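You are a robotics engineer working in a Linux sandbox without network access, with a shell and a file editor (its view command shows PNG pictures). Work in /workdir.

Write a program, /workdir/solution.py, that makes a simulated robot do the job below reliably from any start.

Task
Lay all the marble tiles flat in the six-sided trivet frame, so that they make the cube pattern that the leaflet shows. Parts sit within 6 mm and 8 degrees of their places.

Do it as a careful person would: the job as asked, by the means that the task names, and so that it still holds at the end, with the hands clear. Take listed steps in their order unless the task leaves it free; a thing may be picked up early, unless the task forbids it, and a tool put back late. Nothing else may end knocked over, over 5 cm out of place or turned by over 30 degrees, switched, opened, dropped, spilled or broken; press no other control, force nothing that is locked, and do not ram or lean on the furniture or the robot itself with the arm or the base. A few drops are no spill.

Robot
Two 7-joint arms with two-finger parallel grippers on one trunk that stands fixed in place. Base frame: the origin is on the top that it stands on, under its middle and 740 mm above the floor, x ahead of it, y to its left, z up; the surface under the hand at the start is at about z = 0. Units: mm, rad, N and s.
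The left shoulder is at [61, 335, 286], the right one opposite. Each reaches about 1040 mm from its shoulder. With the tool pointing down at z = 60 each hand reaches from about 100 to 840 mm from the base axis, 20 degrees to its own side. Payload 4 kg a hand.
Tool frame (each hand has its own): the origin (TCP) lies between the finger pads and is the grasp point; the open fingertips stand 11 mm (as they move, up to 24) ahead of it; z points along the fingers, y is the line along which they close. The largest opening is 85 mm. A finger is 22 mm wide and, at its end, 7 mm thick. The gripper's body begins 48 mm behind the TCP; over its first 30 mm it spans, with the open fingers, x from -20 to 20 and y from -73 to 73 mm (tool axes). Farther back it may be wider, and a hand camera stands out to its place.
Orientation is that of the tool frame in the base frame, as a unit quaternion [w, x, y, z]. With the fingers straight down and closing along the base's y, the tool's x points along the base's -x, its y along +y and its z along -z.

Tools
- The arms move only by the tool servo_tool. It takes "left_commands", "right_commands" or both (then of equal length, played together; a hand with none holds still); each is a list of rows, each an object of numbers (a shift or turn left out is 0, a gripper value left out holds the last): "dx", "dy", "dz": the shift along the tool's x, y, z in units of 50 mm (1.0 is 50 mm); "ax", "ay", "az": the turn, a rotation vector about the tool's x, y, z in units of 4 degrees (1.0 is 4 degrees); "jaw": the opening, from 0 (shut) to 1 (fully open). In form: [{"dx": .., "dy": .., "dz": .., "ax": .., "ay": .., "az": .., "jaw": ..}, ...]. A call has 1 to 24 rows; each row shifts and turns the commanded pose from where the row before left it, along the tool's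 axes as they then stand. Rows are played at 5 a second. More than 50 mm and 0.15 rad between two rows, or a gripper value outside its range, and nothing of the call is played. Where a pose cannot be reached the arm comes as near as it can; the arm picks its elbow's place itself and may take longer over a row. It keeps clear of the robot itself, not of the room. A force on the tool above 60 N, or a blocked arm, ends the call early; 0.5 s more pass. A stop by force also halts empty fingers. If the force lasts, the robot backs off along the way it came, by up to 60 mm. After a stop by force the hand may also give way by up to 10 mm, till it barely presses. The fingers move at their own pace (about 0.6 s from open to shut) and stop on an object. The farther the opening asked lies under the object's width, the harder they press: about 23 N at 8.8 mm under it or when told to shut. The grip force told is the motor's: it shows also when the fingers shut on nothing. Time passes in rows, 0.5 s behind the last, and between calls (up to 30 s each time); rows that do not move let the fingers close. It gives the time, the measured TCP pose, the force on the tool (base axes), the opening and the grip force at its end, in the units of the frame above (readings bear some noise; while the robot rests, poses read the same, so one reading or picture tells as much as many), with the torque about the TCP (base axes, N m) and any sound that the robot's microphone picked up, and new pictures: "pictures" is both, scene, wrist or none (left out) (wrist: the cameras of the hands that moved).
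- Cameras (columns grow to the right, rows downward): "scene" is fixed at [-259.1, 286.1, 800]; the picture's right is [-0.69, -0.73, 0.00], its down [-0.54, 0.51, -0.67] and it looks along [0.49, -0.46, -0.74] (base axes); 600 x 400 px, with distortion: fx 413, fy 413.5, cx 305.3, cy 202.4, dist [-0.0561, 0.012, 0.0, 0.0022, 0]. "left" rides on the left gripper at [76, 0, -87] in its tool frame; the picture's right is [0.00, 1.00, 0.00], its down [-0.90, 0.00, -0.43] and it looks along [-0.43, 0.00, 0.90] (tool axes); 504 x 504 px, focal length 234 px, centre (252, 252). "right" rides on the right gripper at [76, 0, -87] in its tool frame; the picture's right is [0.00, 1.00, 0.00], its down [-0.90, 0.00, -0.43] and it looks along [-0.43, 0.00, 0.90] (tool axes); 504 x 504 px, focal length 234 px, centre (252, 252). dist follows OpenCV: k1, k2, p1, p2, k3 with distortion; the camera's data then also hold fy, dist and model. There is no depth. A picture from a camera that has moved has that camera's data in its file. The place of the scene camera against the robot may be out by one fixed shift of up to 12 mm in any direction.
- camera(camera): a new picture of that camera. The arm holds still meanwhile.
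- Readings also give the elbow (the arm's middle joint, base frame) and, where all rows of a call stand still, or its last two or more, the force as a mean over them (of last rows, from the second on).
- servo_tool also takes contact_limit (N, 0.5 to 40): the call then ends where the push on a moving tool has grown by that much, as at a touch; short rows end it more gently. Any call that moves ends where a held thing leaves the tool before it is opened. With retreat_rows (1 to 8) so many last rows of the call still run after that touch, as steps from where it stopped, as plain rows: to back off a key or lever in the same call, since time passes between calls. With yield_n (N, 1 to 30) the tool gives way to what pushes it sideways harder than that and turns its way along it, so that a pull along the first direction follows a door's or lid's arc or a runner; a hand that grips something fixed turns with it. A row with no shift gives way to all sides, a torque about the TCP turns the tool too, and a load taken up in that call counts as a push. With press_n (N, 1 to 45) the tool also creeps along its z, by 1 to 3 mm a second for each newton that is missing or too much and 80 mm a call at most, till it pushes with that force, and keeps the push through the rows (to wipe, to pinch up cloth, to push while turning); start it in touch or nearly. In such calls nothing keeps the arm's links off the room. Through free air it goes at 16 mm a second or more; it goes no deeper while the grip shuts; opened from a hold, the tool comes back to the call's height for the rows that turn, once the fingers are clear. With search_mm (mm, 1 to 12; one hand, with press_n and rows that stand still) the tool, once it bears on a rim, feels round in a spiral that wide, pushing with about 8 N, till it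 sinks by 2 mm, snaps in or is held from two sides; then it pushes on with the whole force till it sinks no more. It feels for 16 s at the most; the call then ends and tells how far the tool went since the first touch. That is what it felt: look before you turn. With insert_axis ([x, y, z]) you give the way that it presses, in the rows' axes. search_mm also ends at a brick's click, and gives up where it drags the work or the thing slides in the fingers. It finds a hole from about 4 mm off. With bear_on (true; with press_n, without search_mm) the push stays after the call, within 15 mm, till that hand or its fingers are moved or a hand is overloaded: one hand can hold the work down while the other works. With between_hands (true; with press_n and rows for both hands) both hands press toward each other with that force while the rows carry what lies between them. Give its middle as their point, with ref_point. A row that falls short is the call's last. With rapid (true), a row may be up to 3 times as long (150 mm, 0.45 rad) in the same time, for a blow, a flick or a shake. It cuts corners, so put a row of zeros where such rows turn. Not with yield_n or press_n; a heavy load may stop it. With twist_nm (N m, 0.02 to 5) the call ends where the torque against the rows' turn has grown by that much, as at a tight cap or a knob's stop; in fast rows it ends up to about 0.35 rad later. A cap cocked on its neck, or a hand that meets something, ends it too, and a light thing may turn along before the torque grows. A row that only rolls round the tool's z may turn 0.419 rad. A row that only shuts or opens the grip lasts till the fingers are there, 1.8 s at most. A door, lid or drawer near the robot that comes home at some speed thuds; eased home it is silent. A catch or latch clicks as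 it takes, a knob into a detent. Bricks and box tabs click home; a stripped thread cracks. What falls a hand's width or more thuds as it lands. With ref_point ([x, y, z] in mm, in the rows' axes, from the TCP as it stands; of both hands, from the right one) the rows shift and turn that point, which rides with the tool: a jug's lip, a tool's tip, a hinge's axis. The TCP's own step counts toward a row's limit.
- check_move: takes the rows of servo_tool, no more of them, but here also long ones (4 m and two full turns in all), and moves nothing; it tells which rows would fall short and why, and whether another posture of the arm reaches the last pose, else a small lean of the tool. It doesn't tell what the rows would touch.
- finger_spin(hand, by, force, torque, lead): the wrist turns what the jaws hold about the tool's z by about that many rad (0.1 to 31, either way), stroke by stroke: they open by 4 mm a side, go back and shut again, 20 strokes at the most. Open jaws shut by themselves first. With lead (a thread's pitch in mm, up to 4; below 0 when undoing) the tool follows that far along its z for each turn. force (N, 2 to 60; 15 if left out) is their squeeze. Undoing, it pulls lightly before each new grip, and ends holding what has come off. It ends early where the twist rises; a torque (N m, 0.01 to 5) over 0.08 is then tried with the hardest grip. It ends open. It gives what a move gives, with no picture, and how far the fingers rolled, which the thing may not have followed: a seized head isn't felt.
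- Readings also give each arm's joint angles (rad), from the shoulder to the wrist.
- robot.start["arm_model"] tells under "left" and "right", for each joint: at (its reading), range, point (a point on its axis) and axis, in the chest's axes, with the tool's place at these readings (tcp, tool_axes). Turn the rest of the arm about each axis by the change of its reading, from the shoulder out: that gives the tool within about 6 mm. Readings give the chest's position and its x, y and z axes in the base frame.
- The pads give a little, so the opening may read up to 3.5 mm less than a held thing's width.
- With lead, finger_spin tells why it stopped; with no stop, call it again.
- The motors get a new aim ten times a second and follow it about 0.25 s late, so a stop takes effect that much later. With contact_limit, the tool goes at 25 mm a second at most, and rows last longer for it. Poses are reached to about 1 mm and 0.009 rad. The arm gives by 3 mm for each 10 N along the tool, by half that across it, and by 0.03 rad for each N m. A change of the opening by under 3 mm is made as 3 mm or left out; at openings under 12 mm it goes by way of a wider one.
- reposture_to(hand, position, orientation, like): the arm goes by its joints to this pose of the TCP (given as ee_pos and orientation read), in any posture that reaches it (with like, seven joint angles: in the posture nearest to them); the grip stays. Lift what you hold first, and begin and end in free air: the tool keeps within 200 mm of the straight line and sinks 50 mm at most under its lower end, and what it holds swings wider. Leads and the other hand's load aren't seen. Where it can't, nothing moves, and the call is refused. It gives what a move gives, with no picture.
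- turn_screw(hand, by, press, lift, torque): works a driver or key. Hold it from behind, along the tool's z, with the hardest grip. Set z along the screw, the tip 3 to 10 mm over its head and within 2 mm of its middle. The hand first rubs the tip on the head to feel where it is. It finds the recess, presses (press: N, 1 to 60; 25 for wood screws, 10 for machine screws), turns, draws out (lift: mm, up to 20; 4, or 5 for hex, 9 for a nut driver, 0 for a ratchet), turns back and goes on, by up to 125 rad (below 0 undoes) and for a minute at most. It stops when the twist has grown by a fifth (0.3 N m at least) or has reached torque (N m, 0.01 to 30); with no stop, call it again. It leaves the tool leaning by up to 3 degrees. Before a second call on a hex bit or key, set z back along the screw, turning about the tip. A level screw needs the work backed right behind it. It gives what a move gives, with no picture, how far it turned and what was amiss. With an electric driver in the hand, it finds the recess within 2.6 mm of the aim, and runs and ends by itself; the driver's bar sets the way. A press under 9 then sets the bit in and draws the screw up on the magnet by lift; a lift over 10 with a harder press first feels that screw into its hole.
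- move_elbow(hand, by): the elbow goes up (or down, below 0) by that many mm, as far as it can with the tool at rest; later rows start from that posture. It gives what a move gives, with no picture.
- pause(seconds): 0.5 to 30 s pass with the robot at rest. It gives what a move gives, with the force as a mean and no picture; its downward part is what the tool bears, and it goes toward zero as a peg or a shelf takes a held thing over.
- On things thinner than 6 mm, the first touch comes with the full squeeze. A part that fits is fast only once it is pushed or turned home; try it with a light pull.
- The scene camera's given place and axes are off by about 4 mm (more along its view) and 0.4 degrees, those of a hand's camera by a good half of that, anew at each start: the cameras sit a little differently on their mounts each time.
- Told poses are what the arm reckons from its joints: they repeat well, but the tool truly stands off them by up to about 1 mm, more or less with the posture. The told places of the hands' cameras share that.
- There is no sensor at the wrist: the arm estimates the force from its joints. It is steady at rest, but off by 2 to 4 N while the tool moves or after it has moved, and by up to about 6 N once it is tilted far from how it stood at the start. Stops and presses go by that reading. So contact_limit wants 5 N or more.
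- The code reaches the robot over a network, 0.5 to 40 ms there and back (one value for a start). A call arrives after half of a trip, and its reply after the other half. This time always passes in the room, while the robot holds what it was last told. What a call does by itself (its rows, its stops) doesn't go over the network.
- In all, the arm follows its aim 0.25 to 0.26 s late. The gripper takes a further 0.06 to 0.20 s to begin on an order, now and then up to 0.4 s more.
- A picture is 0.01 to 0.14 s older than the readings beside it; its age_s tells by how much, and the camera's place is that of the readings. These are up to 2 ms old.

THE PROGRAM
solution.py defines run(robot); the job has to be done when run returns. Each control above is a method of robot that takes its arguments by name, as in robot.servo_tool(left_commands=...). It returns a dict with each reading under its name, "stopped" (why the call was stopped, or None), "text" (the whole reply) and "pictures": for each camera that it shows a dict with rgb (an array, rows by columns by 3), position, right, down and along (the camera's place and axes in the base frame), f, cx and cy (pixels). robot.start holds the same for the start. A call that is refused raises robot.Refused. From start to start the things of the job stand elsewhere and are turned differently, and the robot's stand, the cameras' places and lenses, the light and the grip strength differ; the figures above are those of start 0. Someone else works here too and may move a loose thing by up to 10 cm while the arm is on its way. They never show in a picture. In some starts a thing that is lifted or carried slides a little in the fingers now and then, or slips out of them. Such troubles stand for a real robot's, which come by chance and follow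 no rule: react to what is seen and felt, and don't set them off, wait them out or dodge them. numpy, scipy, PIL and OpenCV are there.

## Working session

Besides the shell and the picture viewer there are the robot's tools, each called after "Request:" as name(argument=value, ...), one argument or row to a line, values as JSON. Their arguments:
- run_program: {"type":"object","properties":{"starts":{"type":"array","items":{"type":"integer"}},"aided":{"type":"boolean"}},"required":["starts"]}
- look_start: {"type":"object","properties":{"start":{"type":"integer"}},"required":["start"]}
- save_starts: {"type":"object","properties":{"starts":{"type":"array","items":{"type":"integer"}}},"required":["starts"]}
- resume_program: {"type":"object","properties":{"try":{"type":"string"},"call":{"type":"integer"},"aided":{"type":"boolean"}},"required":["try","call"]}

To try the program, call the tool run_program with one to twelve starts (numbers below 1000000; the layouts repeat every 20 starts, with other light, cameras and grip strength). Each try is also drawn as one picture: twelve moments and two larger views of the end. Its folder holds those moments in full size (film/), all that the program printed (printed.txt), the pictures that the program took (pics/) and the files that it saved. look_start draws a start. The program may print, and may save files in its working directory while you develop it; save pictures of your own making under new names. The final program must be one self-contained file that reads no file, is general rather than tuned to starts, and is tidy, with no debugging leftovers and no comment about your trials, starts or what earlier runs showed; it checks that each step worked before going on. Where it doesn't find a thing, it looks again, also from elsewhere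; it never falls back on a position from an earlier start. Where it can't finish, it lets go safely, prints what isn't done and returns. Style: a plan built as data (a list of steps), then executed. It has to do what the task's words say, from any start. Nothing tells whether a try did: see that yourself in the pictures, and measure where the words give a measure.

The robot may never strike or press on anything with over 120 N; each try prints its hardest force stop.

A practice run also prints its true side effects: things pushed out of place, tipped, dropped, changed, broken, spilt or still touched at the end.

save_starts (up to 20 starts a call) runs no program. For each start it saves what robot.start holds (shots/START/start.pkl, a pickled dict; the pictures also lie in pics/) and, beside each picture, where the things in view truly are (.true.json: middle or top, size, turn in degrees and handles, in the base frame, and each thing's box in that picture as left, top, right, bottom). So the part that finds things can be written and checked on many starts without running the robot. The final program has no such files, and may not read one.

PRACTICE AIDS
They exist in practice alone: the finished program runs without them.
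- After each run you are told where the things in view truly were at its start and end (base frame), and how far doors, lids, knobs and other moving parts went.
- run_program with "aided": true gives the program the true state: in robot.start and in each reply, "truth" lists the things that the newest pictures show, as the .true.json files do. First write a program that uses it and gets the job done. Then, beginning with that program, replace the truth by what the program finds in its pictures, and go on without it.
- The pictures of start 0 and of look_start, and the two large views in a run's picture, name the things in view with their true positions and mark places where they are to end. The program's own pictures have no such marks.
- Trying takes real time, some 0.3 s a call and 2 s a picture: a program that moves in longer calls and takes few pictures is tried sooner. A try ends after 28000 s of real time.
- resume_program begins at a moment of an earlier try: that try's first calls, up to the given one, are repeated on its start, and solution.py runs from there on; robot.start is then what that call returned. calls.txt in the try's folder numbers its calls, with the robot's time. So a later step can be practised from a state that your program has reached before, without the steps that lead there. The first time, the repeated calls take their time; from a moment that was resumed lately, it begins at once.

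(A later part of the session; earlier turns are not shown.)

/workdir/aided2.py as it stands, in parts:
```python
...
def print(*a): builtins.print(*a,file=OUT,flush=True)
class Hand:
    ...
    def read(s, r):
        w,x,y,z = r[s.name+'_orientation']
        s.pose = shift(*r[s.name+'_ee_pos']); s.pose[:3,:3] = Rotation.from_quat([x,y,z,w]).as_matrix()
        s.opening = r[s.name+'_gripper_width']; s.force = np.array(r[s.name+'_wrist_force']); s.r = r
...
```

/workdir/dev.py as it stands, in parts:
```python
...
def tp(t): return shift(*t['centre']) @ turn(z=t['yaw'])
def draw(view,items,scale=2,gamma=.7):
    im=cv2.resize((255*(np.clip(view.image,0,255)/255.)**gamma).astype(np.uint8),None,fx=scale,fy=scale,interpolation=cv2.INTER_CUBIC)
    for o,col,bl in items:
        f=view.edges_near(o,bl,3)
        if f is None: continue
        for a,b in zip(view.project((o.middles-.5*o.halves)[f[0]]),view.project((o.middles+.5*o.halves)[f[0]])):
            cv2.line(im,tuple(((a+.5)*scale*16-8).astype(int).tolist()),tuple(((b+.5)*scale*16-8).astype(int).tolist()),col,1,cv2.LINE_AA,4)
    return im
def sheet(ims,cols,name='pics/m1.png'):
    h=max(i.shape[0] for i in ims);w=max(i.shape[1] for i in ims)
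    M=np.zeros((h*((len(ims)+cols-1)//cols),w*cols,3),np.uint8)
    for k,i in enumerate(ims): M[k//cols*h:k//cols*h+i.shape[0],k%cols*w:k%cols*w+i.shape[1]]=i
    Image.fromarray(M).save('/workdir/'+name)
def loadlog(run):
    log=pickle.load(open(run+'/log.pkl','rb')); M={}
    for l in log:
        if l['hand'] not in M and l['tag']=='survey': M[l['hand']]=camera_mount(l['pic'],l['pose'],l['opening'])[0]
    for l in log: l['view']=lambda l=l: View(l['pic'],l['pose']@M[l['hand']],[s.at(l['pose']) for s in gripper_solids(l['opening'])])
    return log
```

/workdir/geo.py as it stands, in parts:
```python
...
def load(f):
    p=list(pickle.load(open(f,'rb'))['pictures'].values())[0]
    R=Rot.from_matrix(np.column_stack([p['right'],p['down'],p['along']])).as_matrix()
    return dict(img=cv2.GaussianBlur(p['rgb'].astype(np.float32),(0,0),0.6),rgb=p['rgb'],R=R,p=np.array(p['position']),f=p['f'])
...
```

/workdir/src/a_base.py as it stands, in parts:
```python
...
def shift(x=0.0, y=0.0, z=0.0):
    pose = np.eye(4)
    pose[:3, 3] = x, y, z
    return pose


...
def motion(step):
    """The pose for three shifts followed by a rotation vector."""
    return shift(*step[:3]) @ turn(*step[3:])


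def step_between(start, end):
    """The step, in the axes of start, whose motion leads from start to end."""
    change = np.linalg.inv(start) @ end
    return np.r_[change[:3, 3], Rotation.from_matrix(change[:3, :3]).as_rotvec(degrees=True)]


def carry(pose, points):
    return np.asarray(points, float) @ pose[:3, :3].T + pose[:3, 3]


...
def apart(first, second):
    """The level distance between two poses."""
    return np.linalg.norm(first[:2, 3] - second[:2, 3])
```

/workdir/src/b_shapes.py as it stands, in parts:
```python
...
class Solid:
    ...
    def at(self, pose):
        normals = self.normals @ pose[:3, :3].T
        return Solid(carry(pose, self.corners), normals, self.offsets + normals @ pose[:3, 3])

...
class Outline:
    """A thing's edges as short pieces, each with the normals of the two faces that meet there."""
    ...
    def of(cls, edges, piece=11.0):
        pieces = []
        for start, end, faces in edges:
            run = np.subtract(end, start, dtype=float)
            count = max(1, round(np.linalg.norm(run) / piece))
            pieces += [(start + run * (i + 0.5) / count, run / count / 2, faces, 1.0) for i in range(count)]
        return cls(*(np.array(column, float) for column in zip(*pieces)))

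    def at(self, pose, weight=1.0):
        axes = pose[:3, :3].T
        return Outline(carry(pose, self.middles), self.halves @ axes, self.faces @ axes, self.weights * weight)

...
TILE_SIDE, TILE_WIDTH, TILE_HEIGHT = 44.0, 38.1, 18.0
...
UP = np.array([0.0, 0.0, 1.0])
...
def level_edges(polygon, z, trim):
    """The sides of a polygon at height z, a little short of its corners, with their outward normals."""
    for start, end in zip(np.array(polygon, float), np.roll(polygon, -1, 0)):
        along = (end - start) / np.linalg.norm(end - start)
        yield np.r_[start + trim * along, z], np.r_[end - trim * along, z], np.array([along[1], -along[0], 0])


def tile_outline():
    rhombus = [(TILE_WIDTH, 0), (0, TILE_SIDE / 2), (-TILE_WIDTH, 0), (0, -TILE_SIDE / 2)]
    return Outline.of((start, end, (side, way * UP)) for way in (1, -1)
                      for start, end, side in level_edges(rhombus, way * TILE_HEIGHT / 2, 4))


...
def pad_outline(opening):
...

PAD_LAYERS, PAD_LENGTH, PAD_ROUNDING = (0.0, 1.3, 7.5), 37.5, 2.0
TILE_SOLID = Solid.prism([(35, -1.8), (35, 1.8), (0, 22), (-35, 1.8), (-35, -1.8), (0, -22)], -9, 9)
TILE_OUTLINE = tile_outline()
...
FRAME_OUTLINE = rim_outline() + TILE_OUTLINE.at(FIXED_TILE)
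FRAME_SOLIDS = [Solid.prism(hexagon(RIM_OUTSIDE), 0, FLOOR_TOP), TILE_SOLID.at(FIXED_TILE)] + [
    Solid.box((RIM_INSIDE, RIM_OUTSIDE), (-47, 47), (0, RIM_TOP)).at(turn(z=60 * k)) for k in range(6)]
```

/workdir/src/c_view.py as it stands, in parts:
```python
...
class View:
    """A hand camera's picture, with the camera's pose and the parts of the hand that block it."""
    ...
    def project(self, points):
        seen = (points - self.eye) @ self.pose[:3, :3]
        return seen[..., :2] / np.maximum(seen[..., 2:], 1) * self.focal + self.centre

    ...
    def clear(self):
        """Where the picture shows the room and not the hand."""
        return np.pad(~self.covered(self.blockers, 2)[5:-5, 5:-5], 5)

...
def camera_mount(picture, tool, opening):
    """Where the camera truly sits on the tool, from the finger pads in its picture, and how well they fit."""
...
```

```bash
cd /workdir && cat aided.py && cat dev.py && cat t_pad.py
```

```text
import pickle, time
POINT_DOWN = turn(x=180)
def tip(w): return np.sqrt(57.15**2 - (w/2-5.2)**2) - 32.7
def tool_at(x,y,z,h): return shift(x,y,z) @ turn(z=h) @ POINT_DOWN
LOG=[]
import builtins
OUT=open('log.txt','w')
def print(*a): builtins.print(*a,file=OUT,flush=True)
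class Hand:
    def __init__(s, robot, name):
        s.robot, s.name = robot, name
        s.side = 1 if name=='left' else -1
        s.shoulder = np.array([60, 330*s.side, 286.])
        s.read(robot.start); s.aim = s.pose
    def read(s, r):
        w,x,y,z = r[s.name+'_orientation']
        s.pose = shift(*r[s.name+'_ee_pos']); s.pose[:3,:3] = Rotation.from_quat([x,y,z,w]).as_matrix()
        s.opening = r[s.name+'_gripper_width']; s.force = np.array(r[s.name+'_wrist_force']); s.r = r
    def twist(s, pose): return wrap(heading(pose) + 45*s.side) - 45*s.side
    def wrist(s, pose): return carry(pose,[0,0,-309.5]) - s.shoulder
    def line(s, a, b, pace=40):
        h0,h1 = s.twist(a), s.twist(b)
        l0 = step_between(tool_at(*a[:3,3],h0), a)[3:]; l1 = step_between(tool_at(*b[:3,3],h1), b)[3:]
        u = np.r_[a[:3,3],h0,l0]; v = np.r_[b[:3,3],h1,l1]
        n = int(max(np.linalg.norm((v-u)[:3])/pace, np.linalg.norm((v-u)[3:])/8))+1
        out=[]
        for q in np.linspace(u,v,n+1)[1:-1]:
            P = tool_at(*q[:4]) @ turn(*q[4:]); w = s.wrist(P); r=np.linalg.norm(w[:2])
            need = np.sqrt(max(0,255**2-w[2]**2))
            if r<need: P = shift(*(w[:2]*(need/r-1))) @ P
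            out.append(P)
        return out+[b]
    def rows(s, legs):
        at = s.aim; rows=[]
        for goal,pace in legs:
            for P in s.line(at,goal,pace):
                d = step_between(at,P)/[50,50,50,4,4,4]; at=P
                rows.append(dict(zip(('dx','dy','dz','ax','ay','az'), d.tolist())))
        return rows
    def move(s, *legs, opening=None, **kw):
        rows = s.rows(legs) or [{}]
        if opening is not None: rows[0]['jaw']=opening/85
        t=time.time()
        for i in range(0,len(rows),24):
            r = s.robot.servo_tool(**{s.name+'_commands':rows[i:i+24]}, **kw); s.read(r)
            if r['stopped']: break
        if legs: s.aim = legs[-1][0]
        e = step_between(s.aim,s.pose)
        extra=[l for l in r['text'].split('\n') if not l.startswith(('left_','right_','time_s','chest')) and 'joints allow' not in l]
        print(' ',s.name[0],r['time_s'],s.aim[:3,3].round(0),round(s.twist(s.aim)),'e',e.round(1),'F',s.force,'w',s.opening,'J',np.round(r[s.name+'_joint angles'],1),f'{time.time()-t:.1f}s',*extra)
        if r['stopped'] or np.abs(e).max()>2: s.aim=s.pose
        else: s.aim = s.aim @ motion(e*0.25)
        return not r['stopped'] and np.abs(e).max()<3
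    def look(s, tag):
        r = s.robot.camera(camera=s.name)
        LOG.append(dict(tag=tag,hand=s.name,pose=s.pose,opening=s.opening,pic=r['pictures'][s.name],truth=r.get('truth')))
        return r['truth']
def tp(t): return shift(*t['centre']) @ turn(z=t['yaw'])
S3=np.sqrt(3)/4
SLOTS=[('black',-3,1,60,-30),('green',-1,1,120,-60),('black',1,1,60,-30),('green',3,1,120,0),('white',-2,0,0,-90),('white',2,0,0,-90),
       ('black',-1,-1,60,-60),('green',-3,-1,120,210),('green',1,-1,120,-60),('black',3,-1,60,-30),('white',0,-2,0,-90)]
def run(robot):
    try: main(robot)
    finally: pickle.dump(LOG,open('log.pkl','wb'))
def main(robot):
    H=[Hand(robot,'left'),Hand(robot,'right')]
    things=[]
    for h in H:
        h.look('start')
        h.move((tool_at(min(h.aim[0,3],400),h.aim[1,3],340,heading(h.aim)),40))
        r=robot.reposture_to(hand=h.name,position=[300,330*h.side,320],orientation=[0,1,0,0],like=[0,-0.15,0,1.95,0,1.35,0]); h.read(r); h.aim=h.pose
        print('repost',r['stopped'],r['time_s'],r[h.name+'_joint angles'],h.pose[:3,3])
        things+=h.look('survey')
    for h in H:
        h.move((tool_at(280,120*h.side,280,0),40)); things+=h.look('survey')
        h.move((tool_at(250,540*h.side,300,0),40))
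    tiles=list({(t['name'],tuple(t['centre'])):t for t in things if 'marble' in t['name']}.values())
    frame=[t for t in things if 'frame' in t['name']][-1]
    print(len(tiles),'tiles')
    todo=list(SLOTS); tries=0
    while todo and tries<16:
        tries+=1; job=todo.pop(0); col,u,v,ax,entry=job
        F=shift(z=-16)@tp(frame)
        def slot(F,a=44.8,off=0): return F@shift(*(np.array([u*S3*a,v*.75*a])+off*toward(entry)),23)@turn(z=ax)
        cands=[]
        for t in tiles:
            if not t['name'].startswith(col): continue
            for h in H:
                for psi in (30,-30,150,-150):
                    for flip in (0,180):
                        for lean in (0,):
                            G=turn(z=psi)@shift(z=9-6)@turn(y=lean)@shift(z=tip(38.1))@POINT_DOWN
                            P=tp(t)@G; Q=slot(F)@turn(z=flip)@G
                            d=[np.linalg.norm(h.wrist(X)) for X in (P,Q)]
                            if min(d)<252 or max(d)>722: continue
                            c=0
                            for X in (P,Q):
                                w=h.wrist(X); c+=(wrap(heading(X)-np.degrees(np.arctan2(w[1],w[0])))/90)**4
                                cam=carry(X,[76,0,-87])[:2]
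                                c+=sum(max(0,170-np.linalg.norm(cam-b))/20 for b in ([60,330],[60,-330],[0,0]))
                            cands.append((c+apart(P,Q)/300+max(0,max(d)-600)/100,len(cands),t,h,G,flip))
        if not cands: print('no candidate',col); continue
        c,_,t,h,G,flip=min(cands); tiles.remove(t)
        print('SLOT',col,u,v,t['centre'],h.name,round(c,2))
        o=H[1] if h is H[0] else H[0]
        if abs(o.aim[1,3])<500: o.move((shift(z=60)@o.aim,40),(tool_at(250,540*o.side,300,0),40))
        P=tp(t)@G
        rows=h.rows([(shift(z=60)@P,80),(P,80)])
        t0=time.time(); r=robot.check_move(**{h.name+'_commands':rows[:24]}); print('  check',{k:v for k,v in r.items() if k not in('truth','pictures')},round(time.time()-t0,1))
        if 'fall short' in r['text']: continue
        h.move((shift(z=60)@P,40),opening=54)
        seen=[s for s in h.look('hover') if s['name']==t['name']]
        t=min(seen,key=lambda s:apart(tp(s),tp(t))); P=tp(t)@G
        if not h.move((shift(z=16)@P,25)): continue
        h.move((P,4),contact_limit=10)
        h.look('grasp')
        h.move(opening=0)
        rel=step_between(h.pose,P); held=shift(rel[0],0,rel[2])@np.linalg.inv(G)
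        def goal(S,dz): return shift(z=dz)@S@turn(z=flip)@np.linalg.inv(held)
        ok=h.move((shift(z=45)@P,15),(goal(slot(F,44,5),45),35))
        tr=h.look('carry'); frame=[s for s in tr if 'frame' in s['name']][0]; F=shift(z=-16)@tp(frame)
        me=min([s for s in tr if s['name']==t['name']],key=lambda s:np.linalg.norm(tp(s)[:3,3]-(h.pose@held)[:3,3]))
        print('  held',(carry(np.linalg.inv(h.pose),me['centre'])-held[:3,3]).round(1),me['tilt'],me['centre'])
        if h.opening<30 or not ok:
            print('LOST',me)
            h.move((shift(z=60)@h.aim,30),opening=85); tr=h.look('lost')
            h.move((tool_at(300,200*h.side,280,0),40)); tr+=h.look('survey')
            tiles.append(min([s for s in tr if s['name']==t['name']],key=lambda s:apart(tp(s),tp(me)))); todo.insert(0,job); print('LOST now',tiles[-1]); continue
        h.move((goal(slot(F,44,5),23),15)); h.look('low')
        h.move((goal(slot(F,44,5),14),4),(goal(slot(F,44),14),2),(goal(slot(F,44),7),3),(goal(slot(F),7),2),contact_limit=12)
        h.move(opening=46)
        h.move((shift(z=60)@h.aim,20))
        tr=h.look('after'); frame=[s for s in tr if 'frame' in s['name']][0]; F=shift(z=-16)@tp(frame)
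        me=min([s for s in tr if s['name']==t['name']],key=lambda s:apart(tp(s),slot(F)))
        print('  RESULT',step_between(slot(F),tp(me))[:3].round(1),wrap(me['yaw']-heading(slot(F)),180).round(0),me['tilt'],frame['centre'],frame['yaw'])
    h.move((tool_at(*F[:2,3]-[20,0],170,0),40),opening=85); h.look('end')
    h.move((tool_at(280,120*h.side,280,0),40)); h.look('survey')
import glob,pickle,time
from PIL import Image
for f in sorted(glob.glob('/workdir/src/*.py')): exec(compile(open(f).read(),f,'exec'))
np.set_printoptions(suppress=True,linewidth=200)
def tp(t): return shift(*t['centre']) @ turn(z=t['yaw'])
def draw(view,items,scale=2,gamma=.7):
    im=cv2.resize((255*(np.clip(view.image,0,255)/255.)**gamma).astype(np.uint8),None,fx=scale,fy=scale,interpolation=cv2.INTER_CUBIC)
    for o,col,bl in items:
        f=view.edges_near(o,bl,3)
        if f is None: continue
        for a,b in zip(view.project((o.middles-.5*o.halves)[f[0]]),view.project((o.middles+.5*o.halves)[f[0]])):
            cv2.line(im,tuple(((a+.5)*scale*16-8).astype(int).tolist()),tuple(((b+.5)*scale*16-8).astype(int).tolist()),col,1,cv2.LINE_AA,4)
    return im
def sheet(ims,cols,name='pics/m1.png'):
    h=max(i.shape[0] for i in ims);w=max(i.shape[1] for i in ims)
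    M=np.zeros((h*((len(ims)+cols-1)//cols),w*cols,3),np.uint8)
    for k,i in enumerate(ims): M[k//cols*h:k//cols*h+i.shape[0],k%cols*w:k%cols*w+i.shape[1]]=i
    Image.fromarray(M).save('/workdir/'+name)
def loadlog(run):
    log=pickle.load(open(run+'/log.pkl','rb')); M={}
    for l in log:
        if l['hand'] not in M and l['tag']=='survey': M[l['hand']]=camera_mount(l['pic'],l['pose'],l['opening'])[0]
    for l in log: l['view']=lambda l=l: View(l['pic'],l['pose']@M[l['hand']],[s.at(l['pose']) for s in gripper_solids(l['opening'])])
    return log
exec(open('dev.py').read())
E=[];RES=[];S=[]
for i in range(20):
    d=pickle.load(open(f'shots/{i}/start.pkl','rb'))
    for c in('left','right'):
        p=d['pictures'][c]; w,x,y,z=d[c+'_orientation']; T=shift(*d[c+'_ee_pos']); T[:3,:3]=Rotation.from_quat([x,y,z,w]).as_matrix()
        op=d[c+'_gripper_width']; M,s=camera_mount(p,T,op)
        C=shift(*p['position']); C[:3,:3]=np.column_stack([p['right'],p['down'],p['along']])
        E.append(np.r_[M[:3,3],step_between(np.linalg.inv(T)@C,M)[3:]]); S.append(s)
        sh,n,pl,st=View(p,M,[]).edges_near(pad_outline(op),[],3); j=(st*np.exp(-pl**2/4)).argmax(1); RES.append(pl[np.arange(len(j)),j])
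E=np.array(E); print(E.mean(0).round(2),E.std(0).round(2)); print(np.sort(np.round(S,2))[[0,1,2,5,20,-1]])
RES=np.array(RES); print(np.median(RES,0).round(2).reshape(2,-1)); print((np.median(abs(RES-np.median(RES,0)),0)*1.5).round(2).reshape(2,-1))
```

```bash
cd /workdir && cat > t_pad2.py <<'E'
exec(open('dev.py').read())
ims=[]
for i in (0,4):
    d=pickle.load(open(f'shots/{i}/start.pkl','rb'))
    for c in('left',):
        p=d['pictures'][c]; w,x,y,z=d[c+'_orientation']; T=shift(*d[c+'_ee_pos']); T[:3,:3]=Rotation.from_quat([x,y,z,w]).as_matrix()
        op=d[c+'_gripper_width']; M,s=camera_mount(p,T,op)
        v=View(p,M,[]); im=draw(v,[(pad_outline(op),(255,0,0),[])],scale=6,gamma=.5)
        uv=v.project(pad_outline(op).middles); print(uv.min(0),uv.max(0))
        y0=int(uv[:,1].min())-15; y1=int(uv[:,1].max())+15
        ims.append(im[y0*6:y1*6, (int(uv[:,0].min())-15)*6:(int(uv[:,0].min())+60)*6])
        ims.append(im[y0*6:y1*6, (int(uv[:,0].max())-60)*6:(int(uv[:,0].max())+15)*6])
sheet(ims,2)
E
python t_pad2.py; time python t_pad.py
```

```text
[115.27386818 288.21287238] [391.97919811 375.74306862]
[113.29402893 285.25303973] [385.30734477 371.7630129 ]
[ 75.27   0.09 -87.02   0.    -0.02   0.01] [1.8  1.32 2.3  0.06 0.08 0.13]
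[0.51 0.71 0.71 0.72 0.73 0.77]
[[ 0.01  0.06  0.04  0.05 -0.01 -0.03 -0.04 -0.02 -2.3  -2.15 -1.99  1.16  0.   -0.02 -0.01  1.94]
 [ 0.01  0.01  0.01  0.02 -0.09 -0.06 -0.07 -0.03  2.23  2.05  1.89 -1.16  0.03  0.03  0.1  -1.86]]
[[0.14 0.18 0.19 0.17 0.12 0.11 0.1  0.11 0.17 0.2  0.17 0.41 0.1  0.07 0.12 0.41]
 [0.15 0.12 0.12 0.13 0.09 0.07 0.08 0.09 0.26 0.23 0.22 0.58 0.09 0.07 0.13 0.34]]
real	0m1.703s
user	0m1.701s
sys	0m0.192s
```

View /workdir/pics/m1.png

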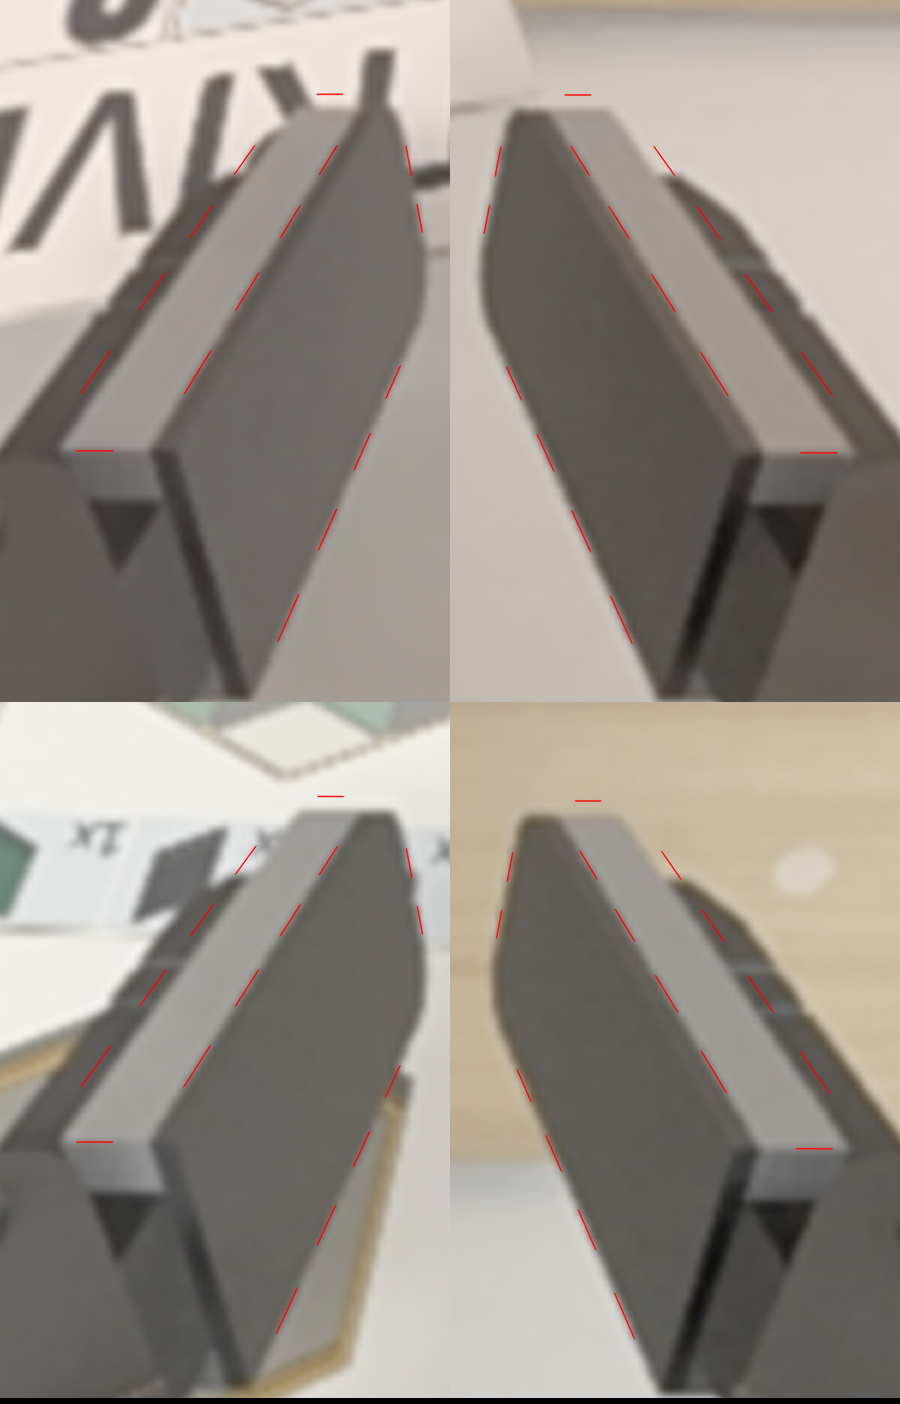

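```bash
cd /workdir && sed -i 's/(0.0, 1.3, 7.5), 37.5, 2.0/(0.0, 1.3, 6.35), 37.5, 4.0/' src/b_shapes.py && python t_pad.py
```

```text
[ 75.24   0.09 -86.81  -0.03  -0.02  -0.  ] [1.8  1.34 2.43 0.07 0.08 0.14]
[0.9  0.91 0.93 0.94 0.97 0.99]
[[-0.04 -0.02 -0.    0.02 -0.09 -0.11 -0.14 -0.13  0.16  0.12  0.11 -0.14  0.03  0.03  0.13 -0.24]
 [ 0.1   0.11  0.11  0.08  0.05  0.05  0.05  0.08 -0.19 -0.19 -0.17  0.13 -0.02 -0.02 -0.11  0.24]]
[[0.09 0.11 0.11 0.14 0.18 0.16 0.17 0.14 0.07 0.08 0.09 0.19 0.08 0.06 0.13 0.18]
 [0.1  0.05 0.06 0.09 0.13 0.12 0.08 0.12 0.12 0.11 0.11 0.21 0.06 0.09 0.13 0.18]]
```

```bash
cd /workdir && sed -i 's/(0.0, 1.3, 6.35), 37.5, 4.0/(0.0, 1.25, 6.42), 37.5, 3.7/' src/b_shapes.py && python t_pad.py
cat > t_fit.py <<'E'
exec(open('dev.py').read())
import sys
from collections import defaultdict
R=defaultdict(list)
for run in sorted(glob.glob('runs/00[567]_start*')):
    log=loadlog(run); t0=time.time()
    for l in log:
        if l['tag'] not in ('hover','grasp','after','survey','end'): continue
        v=l['view'](); tr=l['truth']
        tiles=[t for t in tr if 'marble' in t['name']]; fr=[t for t in tr if 'frame' in t['name']]
        if l['tag'] in('hover','grasp'):
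            t=min(tiles,key=lambda t:apart(tp(t),l['pose']))
            if t['tilt']>2: continue
            bl=[TILE_SOLID.at(tp(s)) for s in tiles if s is not t and apart(tp(s),tp(t))<120]
            P,s=fit(TILE_OUTLINE,tp(t)@motion([2,-2,0,0,0,3]),[v],(3,3,0.3,.2,.2,4),bl)
            e=step_between(l['pose'],P)[:3]-step_between(l['pose'],tp(t))[:3]
            R[l['tag']].append(np.r_[e,step_between(tp(t),P)[3:],s])
            P,s=fit(TILE_OUTLINE,tp(t)@motion([2,-2,2,2,2,3]),[v],(3,3,3,4,4,4),bl)
            e=step_between(l['pose'],P)[:3]-step_between(l['pose'],tp(t))[:3]
            R[l['tag']+'6'].append(np.r_[e,step_between(tp(t),P)[3:],s])
        elif fr:
            F=shift(z=-16)@tp(fr[0])
            laid=[tp(t) for t in tiles if apart(tp(t),F)<90]
            P,s=fit(FRAME_OUTLINE,F@motion([2,-2,0,0,0,2]),[v],(3,3,.3,.1,.1,2),[x.at(F) for x in FRAME_SOLIDS[:0]]+[TILE_SOLID.at(x) for x in laid])
            e=step_between(l['pose'],P)[:3]-step_between(l['pose'],F)[:3]
            R[l['tag']].append(np.r_[e,step_between(F,P)[3:],s])
    print(run,time.time()-t0)
for k,v in R.items():
    v=np.array(v); print(k,len(v),'\n med',np.median(v,0).round(2),'\n std',(1.5*np.median(abs(v-np.median(v,0)),0)).round(2),'\n max',abs(v).max(0).round(1),'min s',np.sort(v[:,6])[:6].round(2))
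E
python t_fit.py
```

```text
[ 75.19   0.09 -86.83   0.02  -0.02  -0.  ] [1.8  1.34 2.43 0.07 0.08 0.14]
[0.92 0.92 0.93 0.95 0.97 0.99]
[[-0.03 -0.    0.03  0.04  0.03  0.01 -0.01 -0.    0.02  0.01  0.02 -0.21 -0.01 -0.    0.05  0.02]
 [ 0.08  0.09  0.09  0.06 -0.07 -0.08 -0.07 -0.03 -0.05 -0.07 -0.08  0.23  0.02  0.02 -0.01 -0.01]]
[[0.08 0.1  0.12 0.13 0.17 0.15 0.16 0.14 0.07 0.08 0.06 0.2  0.1  0.09 0.12 0.17]
 [0.1  0.05 0.06 0.1  0.13 0.12 0.09 0.12 0.11 0.1  0.1  0.2  0.07 0.08 0.13 0.16]]
runs/005_start1 1.4638943672180176
runs/005_start14 0.44170117378234863
runs/006_start11 1.8568894863128662
runs/006_start14 1.2731733322143555
runs/006_start18 1.1356098651885986
runs/006_start3 1.8977973461151123
runs/006_start5 1.0314586162567139
runs/006_start8 1.2399187088012695
runs/007_start11 1.1803758144378662
runs/007_start14 0.9380538463592529
runs/007_start3 1.5067009925842285
runs/007_start8 1.3660109043121338
survey 101 
 med [-0.21 -0.43  0.01  0.   -0.   -0.06  0.78] 
 std [1.48 0.8  0.16 0.03 0.03 0.31 0.06] 
 max [2.3 2.2 0.6 0.1 0.2 2.  0.9] min s [0.   0.   0.64 0.66 0.67 0.68]
hover 136 
 med [-0.18  0.09  0.16 -0.01 -0.01  0.27  0.73] 
 std [0.48 0.54 0.07 0.03 0.02 0.71 0.07] 
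 max [2.8 9.5 0.3 0.  0.1 2.6 0.9] min s [0.55 0.59 0.62 0.62 0.62 0.63]
hover6 136 
 med [-1.17 -0.19  2.33  0.53  0.04 -0.01  0.87] 
 std [0.56 0.67 1.13 3.06 3.02 0.55 0.06] 
 max [ 4.4  7.6  4.5 13.4  5.2  2.2  1. ] min s [0.55 0.67 0.68 0.7  0.7  0.74]
grasp 129 
 med [ 0.02 -0.    0.24  0.   -0.02  0.13  0.64] 
 std [0.59 0.36 0.2  0.04 0.07 0.65 0.05] 
 max [2.6 2.  0.6 0.1 0.1 2.8 0.8] min s [0.46 0.48 0.51 0.52 0.53 0.53]
grasp6 129 
 med [-2.14 -0.21  3.14  1.59 -0.46  0.15  0.87] 
 std [0.62 0.57 0.85 2.6  2.02 0.69 0.05] 
 max [3.8 2.  4.6 7.2 5.6 2.3 1. ] min s [0.68 0.7  0.71 0.74 0.75 0.76]
after 91 
 med [-0.13 -0.07  0.01 -0.05 -0.01 -0.02  0.79] 
 std [0.61 0.48 0.24 0.05 0.04 0.23 0.05] 
 max [1.6 1.4 0.6 0.2 0.1 0.9 0.9] min s [0.68 0.69 0.7  0.71 0.71 0.71]
end 12 
 med [-0.22 -0.06 -0.03 -0.01  0.    0.1   0.75] 
 std [0.91 0.58 0.11 0.02 0.02 0.28 0.06] 
 max [1.6 0.8 0.7 0.  0.  0.6 0.8] min s [0.66 0.68 0.68 0.69 0.69 0.74]
```

```bash
cd /workdir && cat > t3.py <<'E'
exec(open('dev.py').read())
ims=[]
log=loadlog('runs/005_start1')
k=0
for l in log:
    if l['tag']!='grasp': continue
    k+=1
    if k not in (1,2,5,6): continue
    v=l['view'](); tr=l['truth']
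    tiles=[t for t in tr if 'marble' in t['name']]
    t=min(tiles,key=lambda t:apart(tp(t),l['pose'])); print(t)
    P,s=fit(TILE_OUTLINE,tp(t),[v],(3,3,0.01,.01,.01,4),[])
    im=draw(v,[(TILE_OUTLINE.at(P),(255,0,0),[])],scale=4,gamma=.6)
    c=v.project(P[:3,3]).astype(int)*4
    ims.append(im[c[1]-280:c[1]+280,c[0]-260:c[0]+260])
sheet(ims,2)
E
python t3.py
```

```text
{'name': 'black marble tile', 'centre': [186.0, 187.0, 17.0], 'size': [70.0, 44.0, 18.0], 'yaw': 13.0, 'tilt': 0, 'foot_top_z': [8.0, 26.0]}
{'name': 'green marble tile', 'centre': [268.0, -180.0, 17.0], 'size': [70.0, 44.0, 18.0], 'yaw': 76.0, 'tilt': 0, 'foot_top_z': [8.0, 26.0]}
{'name': 'white marble tile', 'centre': [295.0, 210.0, 17.0], 'size': [70.0, 44.0, 18.0], 'yaw': -86.0, 'tilt': 0, 'foot_top_z': [8.0, 26.0]}
{'name': 'white marble tile', 'centre': [356.0, 201.0, 17.0], 'size': [70.0, 44.0, 18.0], 'yaw': -89.0, 'tilt': 0, 'foot_top_z': [8.0, 26.0]}
```

View /workdir/pics/m1.png

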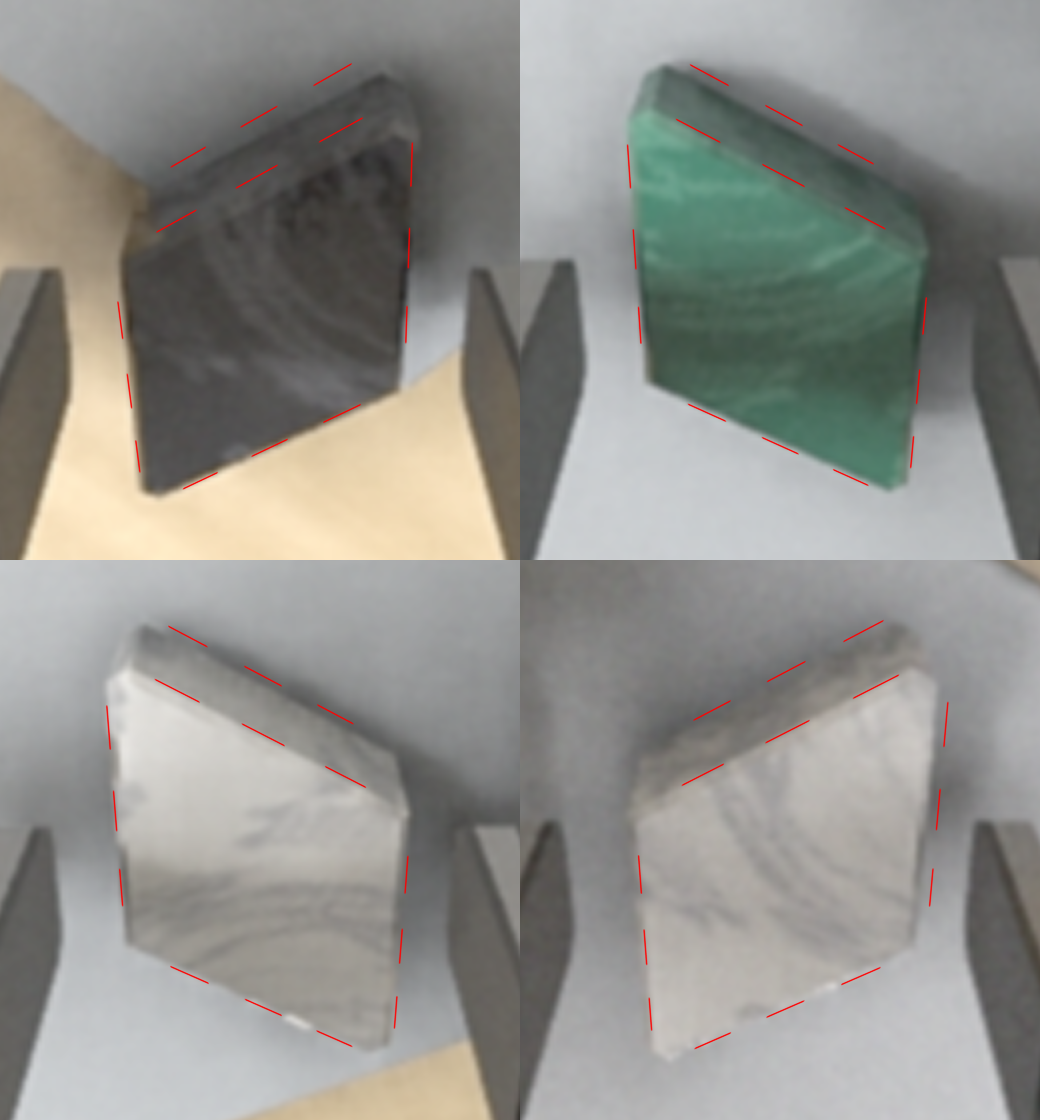

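```bash
cd /workdir && cat > t4.py <<'E'
exec(open('dev.py').read())
def outl(i,d,ib,db):
    E=[]
    for way,a,b in ((1,i,d),(-1,ib,db)):
        k=1-2*a/TILE_WIDTH
        rh=np.array([(TILE_WIDTH, 0), (0, TILE_SIDE / 2), (-TILE_WIDTH, 0), (0, -TILE_SIDE / 2)])*k
        E+=[(s,e,(side,way*UP)) for s,e,side in level_edges(rh,way*(9-b),4)]
    return Outline.of(E)
cases=[]
for run in sorted(glob.glob('runs/00[56]_start*')):
    log=loadlog(run)
    for l in log[::2]:
        if l['tag'] not in ('hover','grasp'): continue
        tiles=[t for t in l['truth'] if 'marble' in t['name']]
        t=min(tiles,key=lambda t:apart(tp(t),l['pose']))
        if t['tilt']>2: continue
        cases.append((l['tag'],l['view'](),tp(t),l['pose']))
print(len(cases))
for p in [(0,0,0,0),(0,.8,0,.8),(.3,.3,.3,.3),(.2,.8,.2,.8),(.5,.5,.5,.5),(.8,0,.8,0),(.3,1,.3,1),(0,1.3,0,1.3),(.5,.5,0,1),(.5,.5,0,2),(1,0,0,1),(.7,.7,0,1)]:
    O=outl(*p); out=[]
    for tag in('hover','grasp'):
        R=[]
        for g,v,T,H in cases:
            if g!=tag: continue
            P,s=fit(O,T,[v],(2,2,.1,.1,.1,3)); P2,s2=fit(O,T,[v],(2,2,3,.1,.1,3))
            R.append((s,s2,*(carry(np.linalg.inv(H),P[:3,3])-carry(np.linalg.inv(H),T[:3,3]))[:2],P2[2,3]-T[2,3]))
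        R=np.array(R); out+=[R.mean(0).round(2),R[:,2:].std(0).round(2)]
    print(p,*out)
E
python t4.py
```

```text
86
(0, 0, 0, 0) [ 0.7   0.81 -0.32 -0.01 -3.51] [0.6  0.66 1.06] [ 0.62  0.77  0.25 -0.32 -3.38] [1.11 0.58 1.15]
(0, 0.8, 0, 0.8) [ 0.76  0.82 -0.31  0.   -2.35] [0.47 0.68 1.22] [ 0.71  0.81 -0.29 -0.22 -2.19] [0.46 0.58 1.12]
(0.3, 0.3, 0.3, 0.3) [ 0.8   0.82 -0.17 -0.09 -1.18] [0.49 0.62 1.13] [ 0.72  0.78  0.06 -0.23 -1.49] [0.61 0.56 1.1 ]
(0.2, 0.8, 0.2, 0.8) [ 0.8   0.82 -0.28 -0.07 -1.09] [0.5  0.65 1.18] [ 0.77  0.81 -0.11 -0.25 -1.26] [0.41 0.55 1.12]
(0.5, 0.5, 0.5, 0.5) [ 0.81  0.83 -0.24 -0.16  0.38] [0.56 0.65 1.29] [ 0.75  0.79 -0.19 -0.32 -0.3 ] [0.64 0.61 1.17]
(0.8, 0, 0.8, 0) [ 0.78  0.82 -0.07 -0.21  1.64] [0.57 0.6  1.25] [ 0.74  0.76 -0.2  -0.28  0.27] [0.6  0.59 1.05]
(0.3, 1, 0.3, 1) [ 0.81  0.83 -0.34 -0.12 -0.14] [0.52 0.63 1.31] [ 0.78  0.81 -0.25 -0.29 -0.5 ] [0.49 0.57 1.23]
(0, 1.3, 0, 1.3) [ 0.78  0.82 -0.42  0.   -1.66] [0.5  0.69 1.34] [ 0.77  0.81 -0.43 -0.3  -1.35] [0.41 0.51 1.28]
(0.5, 0.5, 0, 1) [ 0.81  0.82 -0.35 -0.15 -0.06] [0.54 0.63 1.1 ] [ 0.73  0.76 -0.32 -0.32 -0.49] [0.62 0.59 1.09]
(0.5, 0.5, 0, 2) [ 0.81  0.82 -0.25 -0.16  0.26] [0.53 0.63 1.18] [ 0.76  0.79 -0.12 -0.32 -0.26] [0.59 0.6  1.06]
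(1, 0, 0, 1) [ 0.75  0.8  -0.42 -0.15  2.21] [0.64 0.67 1.42] [ 0.78  0.79 -0.52 -0.34  0.52] [0.46 0.57 0.96]
(0.7, 0.7, 0, 1) [ 0.79  0.82 -0.48 -0.18  1.14] [0.57 0.63 1.21] [ 0.74  0.76 -0.75 -0.31  0.39] [0.59 0.58 1.07]
```

```bash
cd /workdir && python - <<'E'
import re
s=open('src/b_shapes.py').read()
s=s.replace('''    rhombus = [(TILE_WIDTH, 0), (0, TILE_SIDE / 2), (-TILE_WIDTH, 0), (0, -TILE_SIDE / 2)]
    return Outline.of((start, end, (side, way * UP)) for way in (1, -1)
                      for start, end, side in level_edges(rhombus, way * TILE_HEIGHT / 2, 4))
''','''    """The edges are bevelled, so they show a little inside the tile's full size."""
    rhombus = 0.982 * np.array([(TILE_WIDTH, 0), (0, TILE_SIDE / 2), (-TILE_WIDTH, 0), (0, -TILE_SIDE / 2)])
    return Outline.of((start, end, (side, way * UP)) for way in (1, -1)
                      for start, end, side in level_edges(rhombus, way * (TILE_HEIGHT / 2 - 0.9), 4))
''')
open('src/b_shapes.py','w').write(s)
E
cat > t5.py <<'E'
exec(open('dev.py').read())
import json, collections
import matplotlib; matplotlib.use('Agg'); import matplotlib.pyplot as plt
E
python t5.py 2>&1 | tail -1
python - <<'E'
import json,glob,collections
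C=collections.defaultdict(list)
for i in range(20):
    seen={}
    for f in glob.glob(f'/workdir/shots/{i}/pics/*.true.json'):
        d=json.load(open(f)); d=d if isinstance(d,list) else d.get('things',d)
        for t in d: seen[(t['name'],tuple(t.get('centre',t.get('top',[]))))]=t
    for (n,c),t in seen.items():
        if 'marble' not in n: C[n].append((i,c,t.get('size'),t.get('yaw')))
for n,v in C.items(): print(n,len(v),v[:2])
E
```

```text
ModuleNotFoundError: No module named 'matplotlib'
trivet frame 20 [(0, (260.0, -60.0, 16.0), [167.0, 193.0, 32.0], -94.0), (1, (295.0, 25.0, 16.0), [167.0, 193.0, 32.0], -91.0)]
trivet leaflet 20 [(0, (527.0, -88.0, 133.0), [420.0, 193.0, 265.0], -79.0), (1, (558.0, 108.0, 133.0), [420.0, 193.0, 265.0], -86.0)]
second tile board 20 [(0, (245.0, -305.0, 4.0), [225.0, 225.0, 8.0], -90.0), (1, (295.0, -205.0, 4.0), [225.0, 225.0, 8.0], -90.0)]
first tile board 19 [(0, (244.0, 161.0, 4.0), [225.0, 225.0, 8.0], -90.0), (1, (295.0, 265.0, 4.0), [225.0, 225.0, 8.0], -90.0)]
```

```bash
cd /workdir && cat > t5.py <<'E'
exec(open('dev.py').read())
ims=[]
for run in ['runs/005_start1','runs/006_start3','runs/006_start8','runs/006_start14']:
    log=loadlog(run)
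    S=[l for l in log if l['tag']=='survey'][:4]
    for l in (S[0],S[3]):
        v=l['view'](); m=v.colour_maps
        a=(255*(v.image/255)**.8).astype(np.uint8)
        b=(np.dstack([m['white'],m['green'],m['black']])*255*(0.4+0.6*v.clear[...,None])).astype(np.uint8)
        ims+=[a[:380,40:460],b[:380,40:460]]
sheet(ims,4)
E
python t5.py
```

```text
(no output)
```

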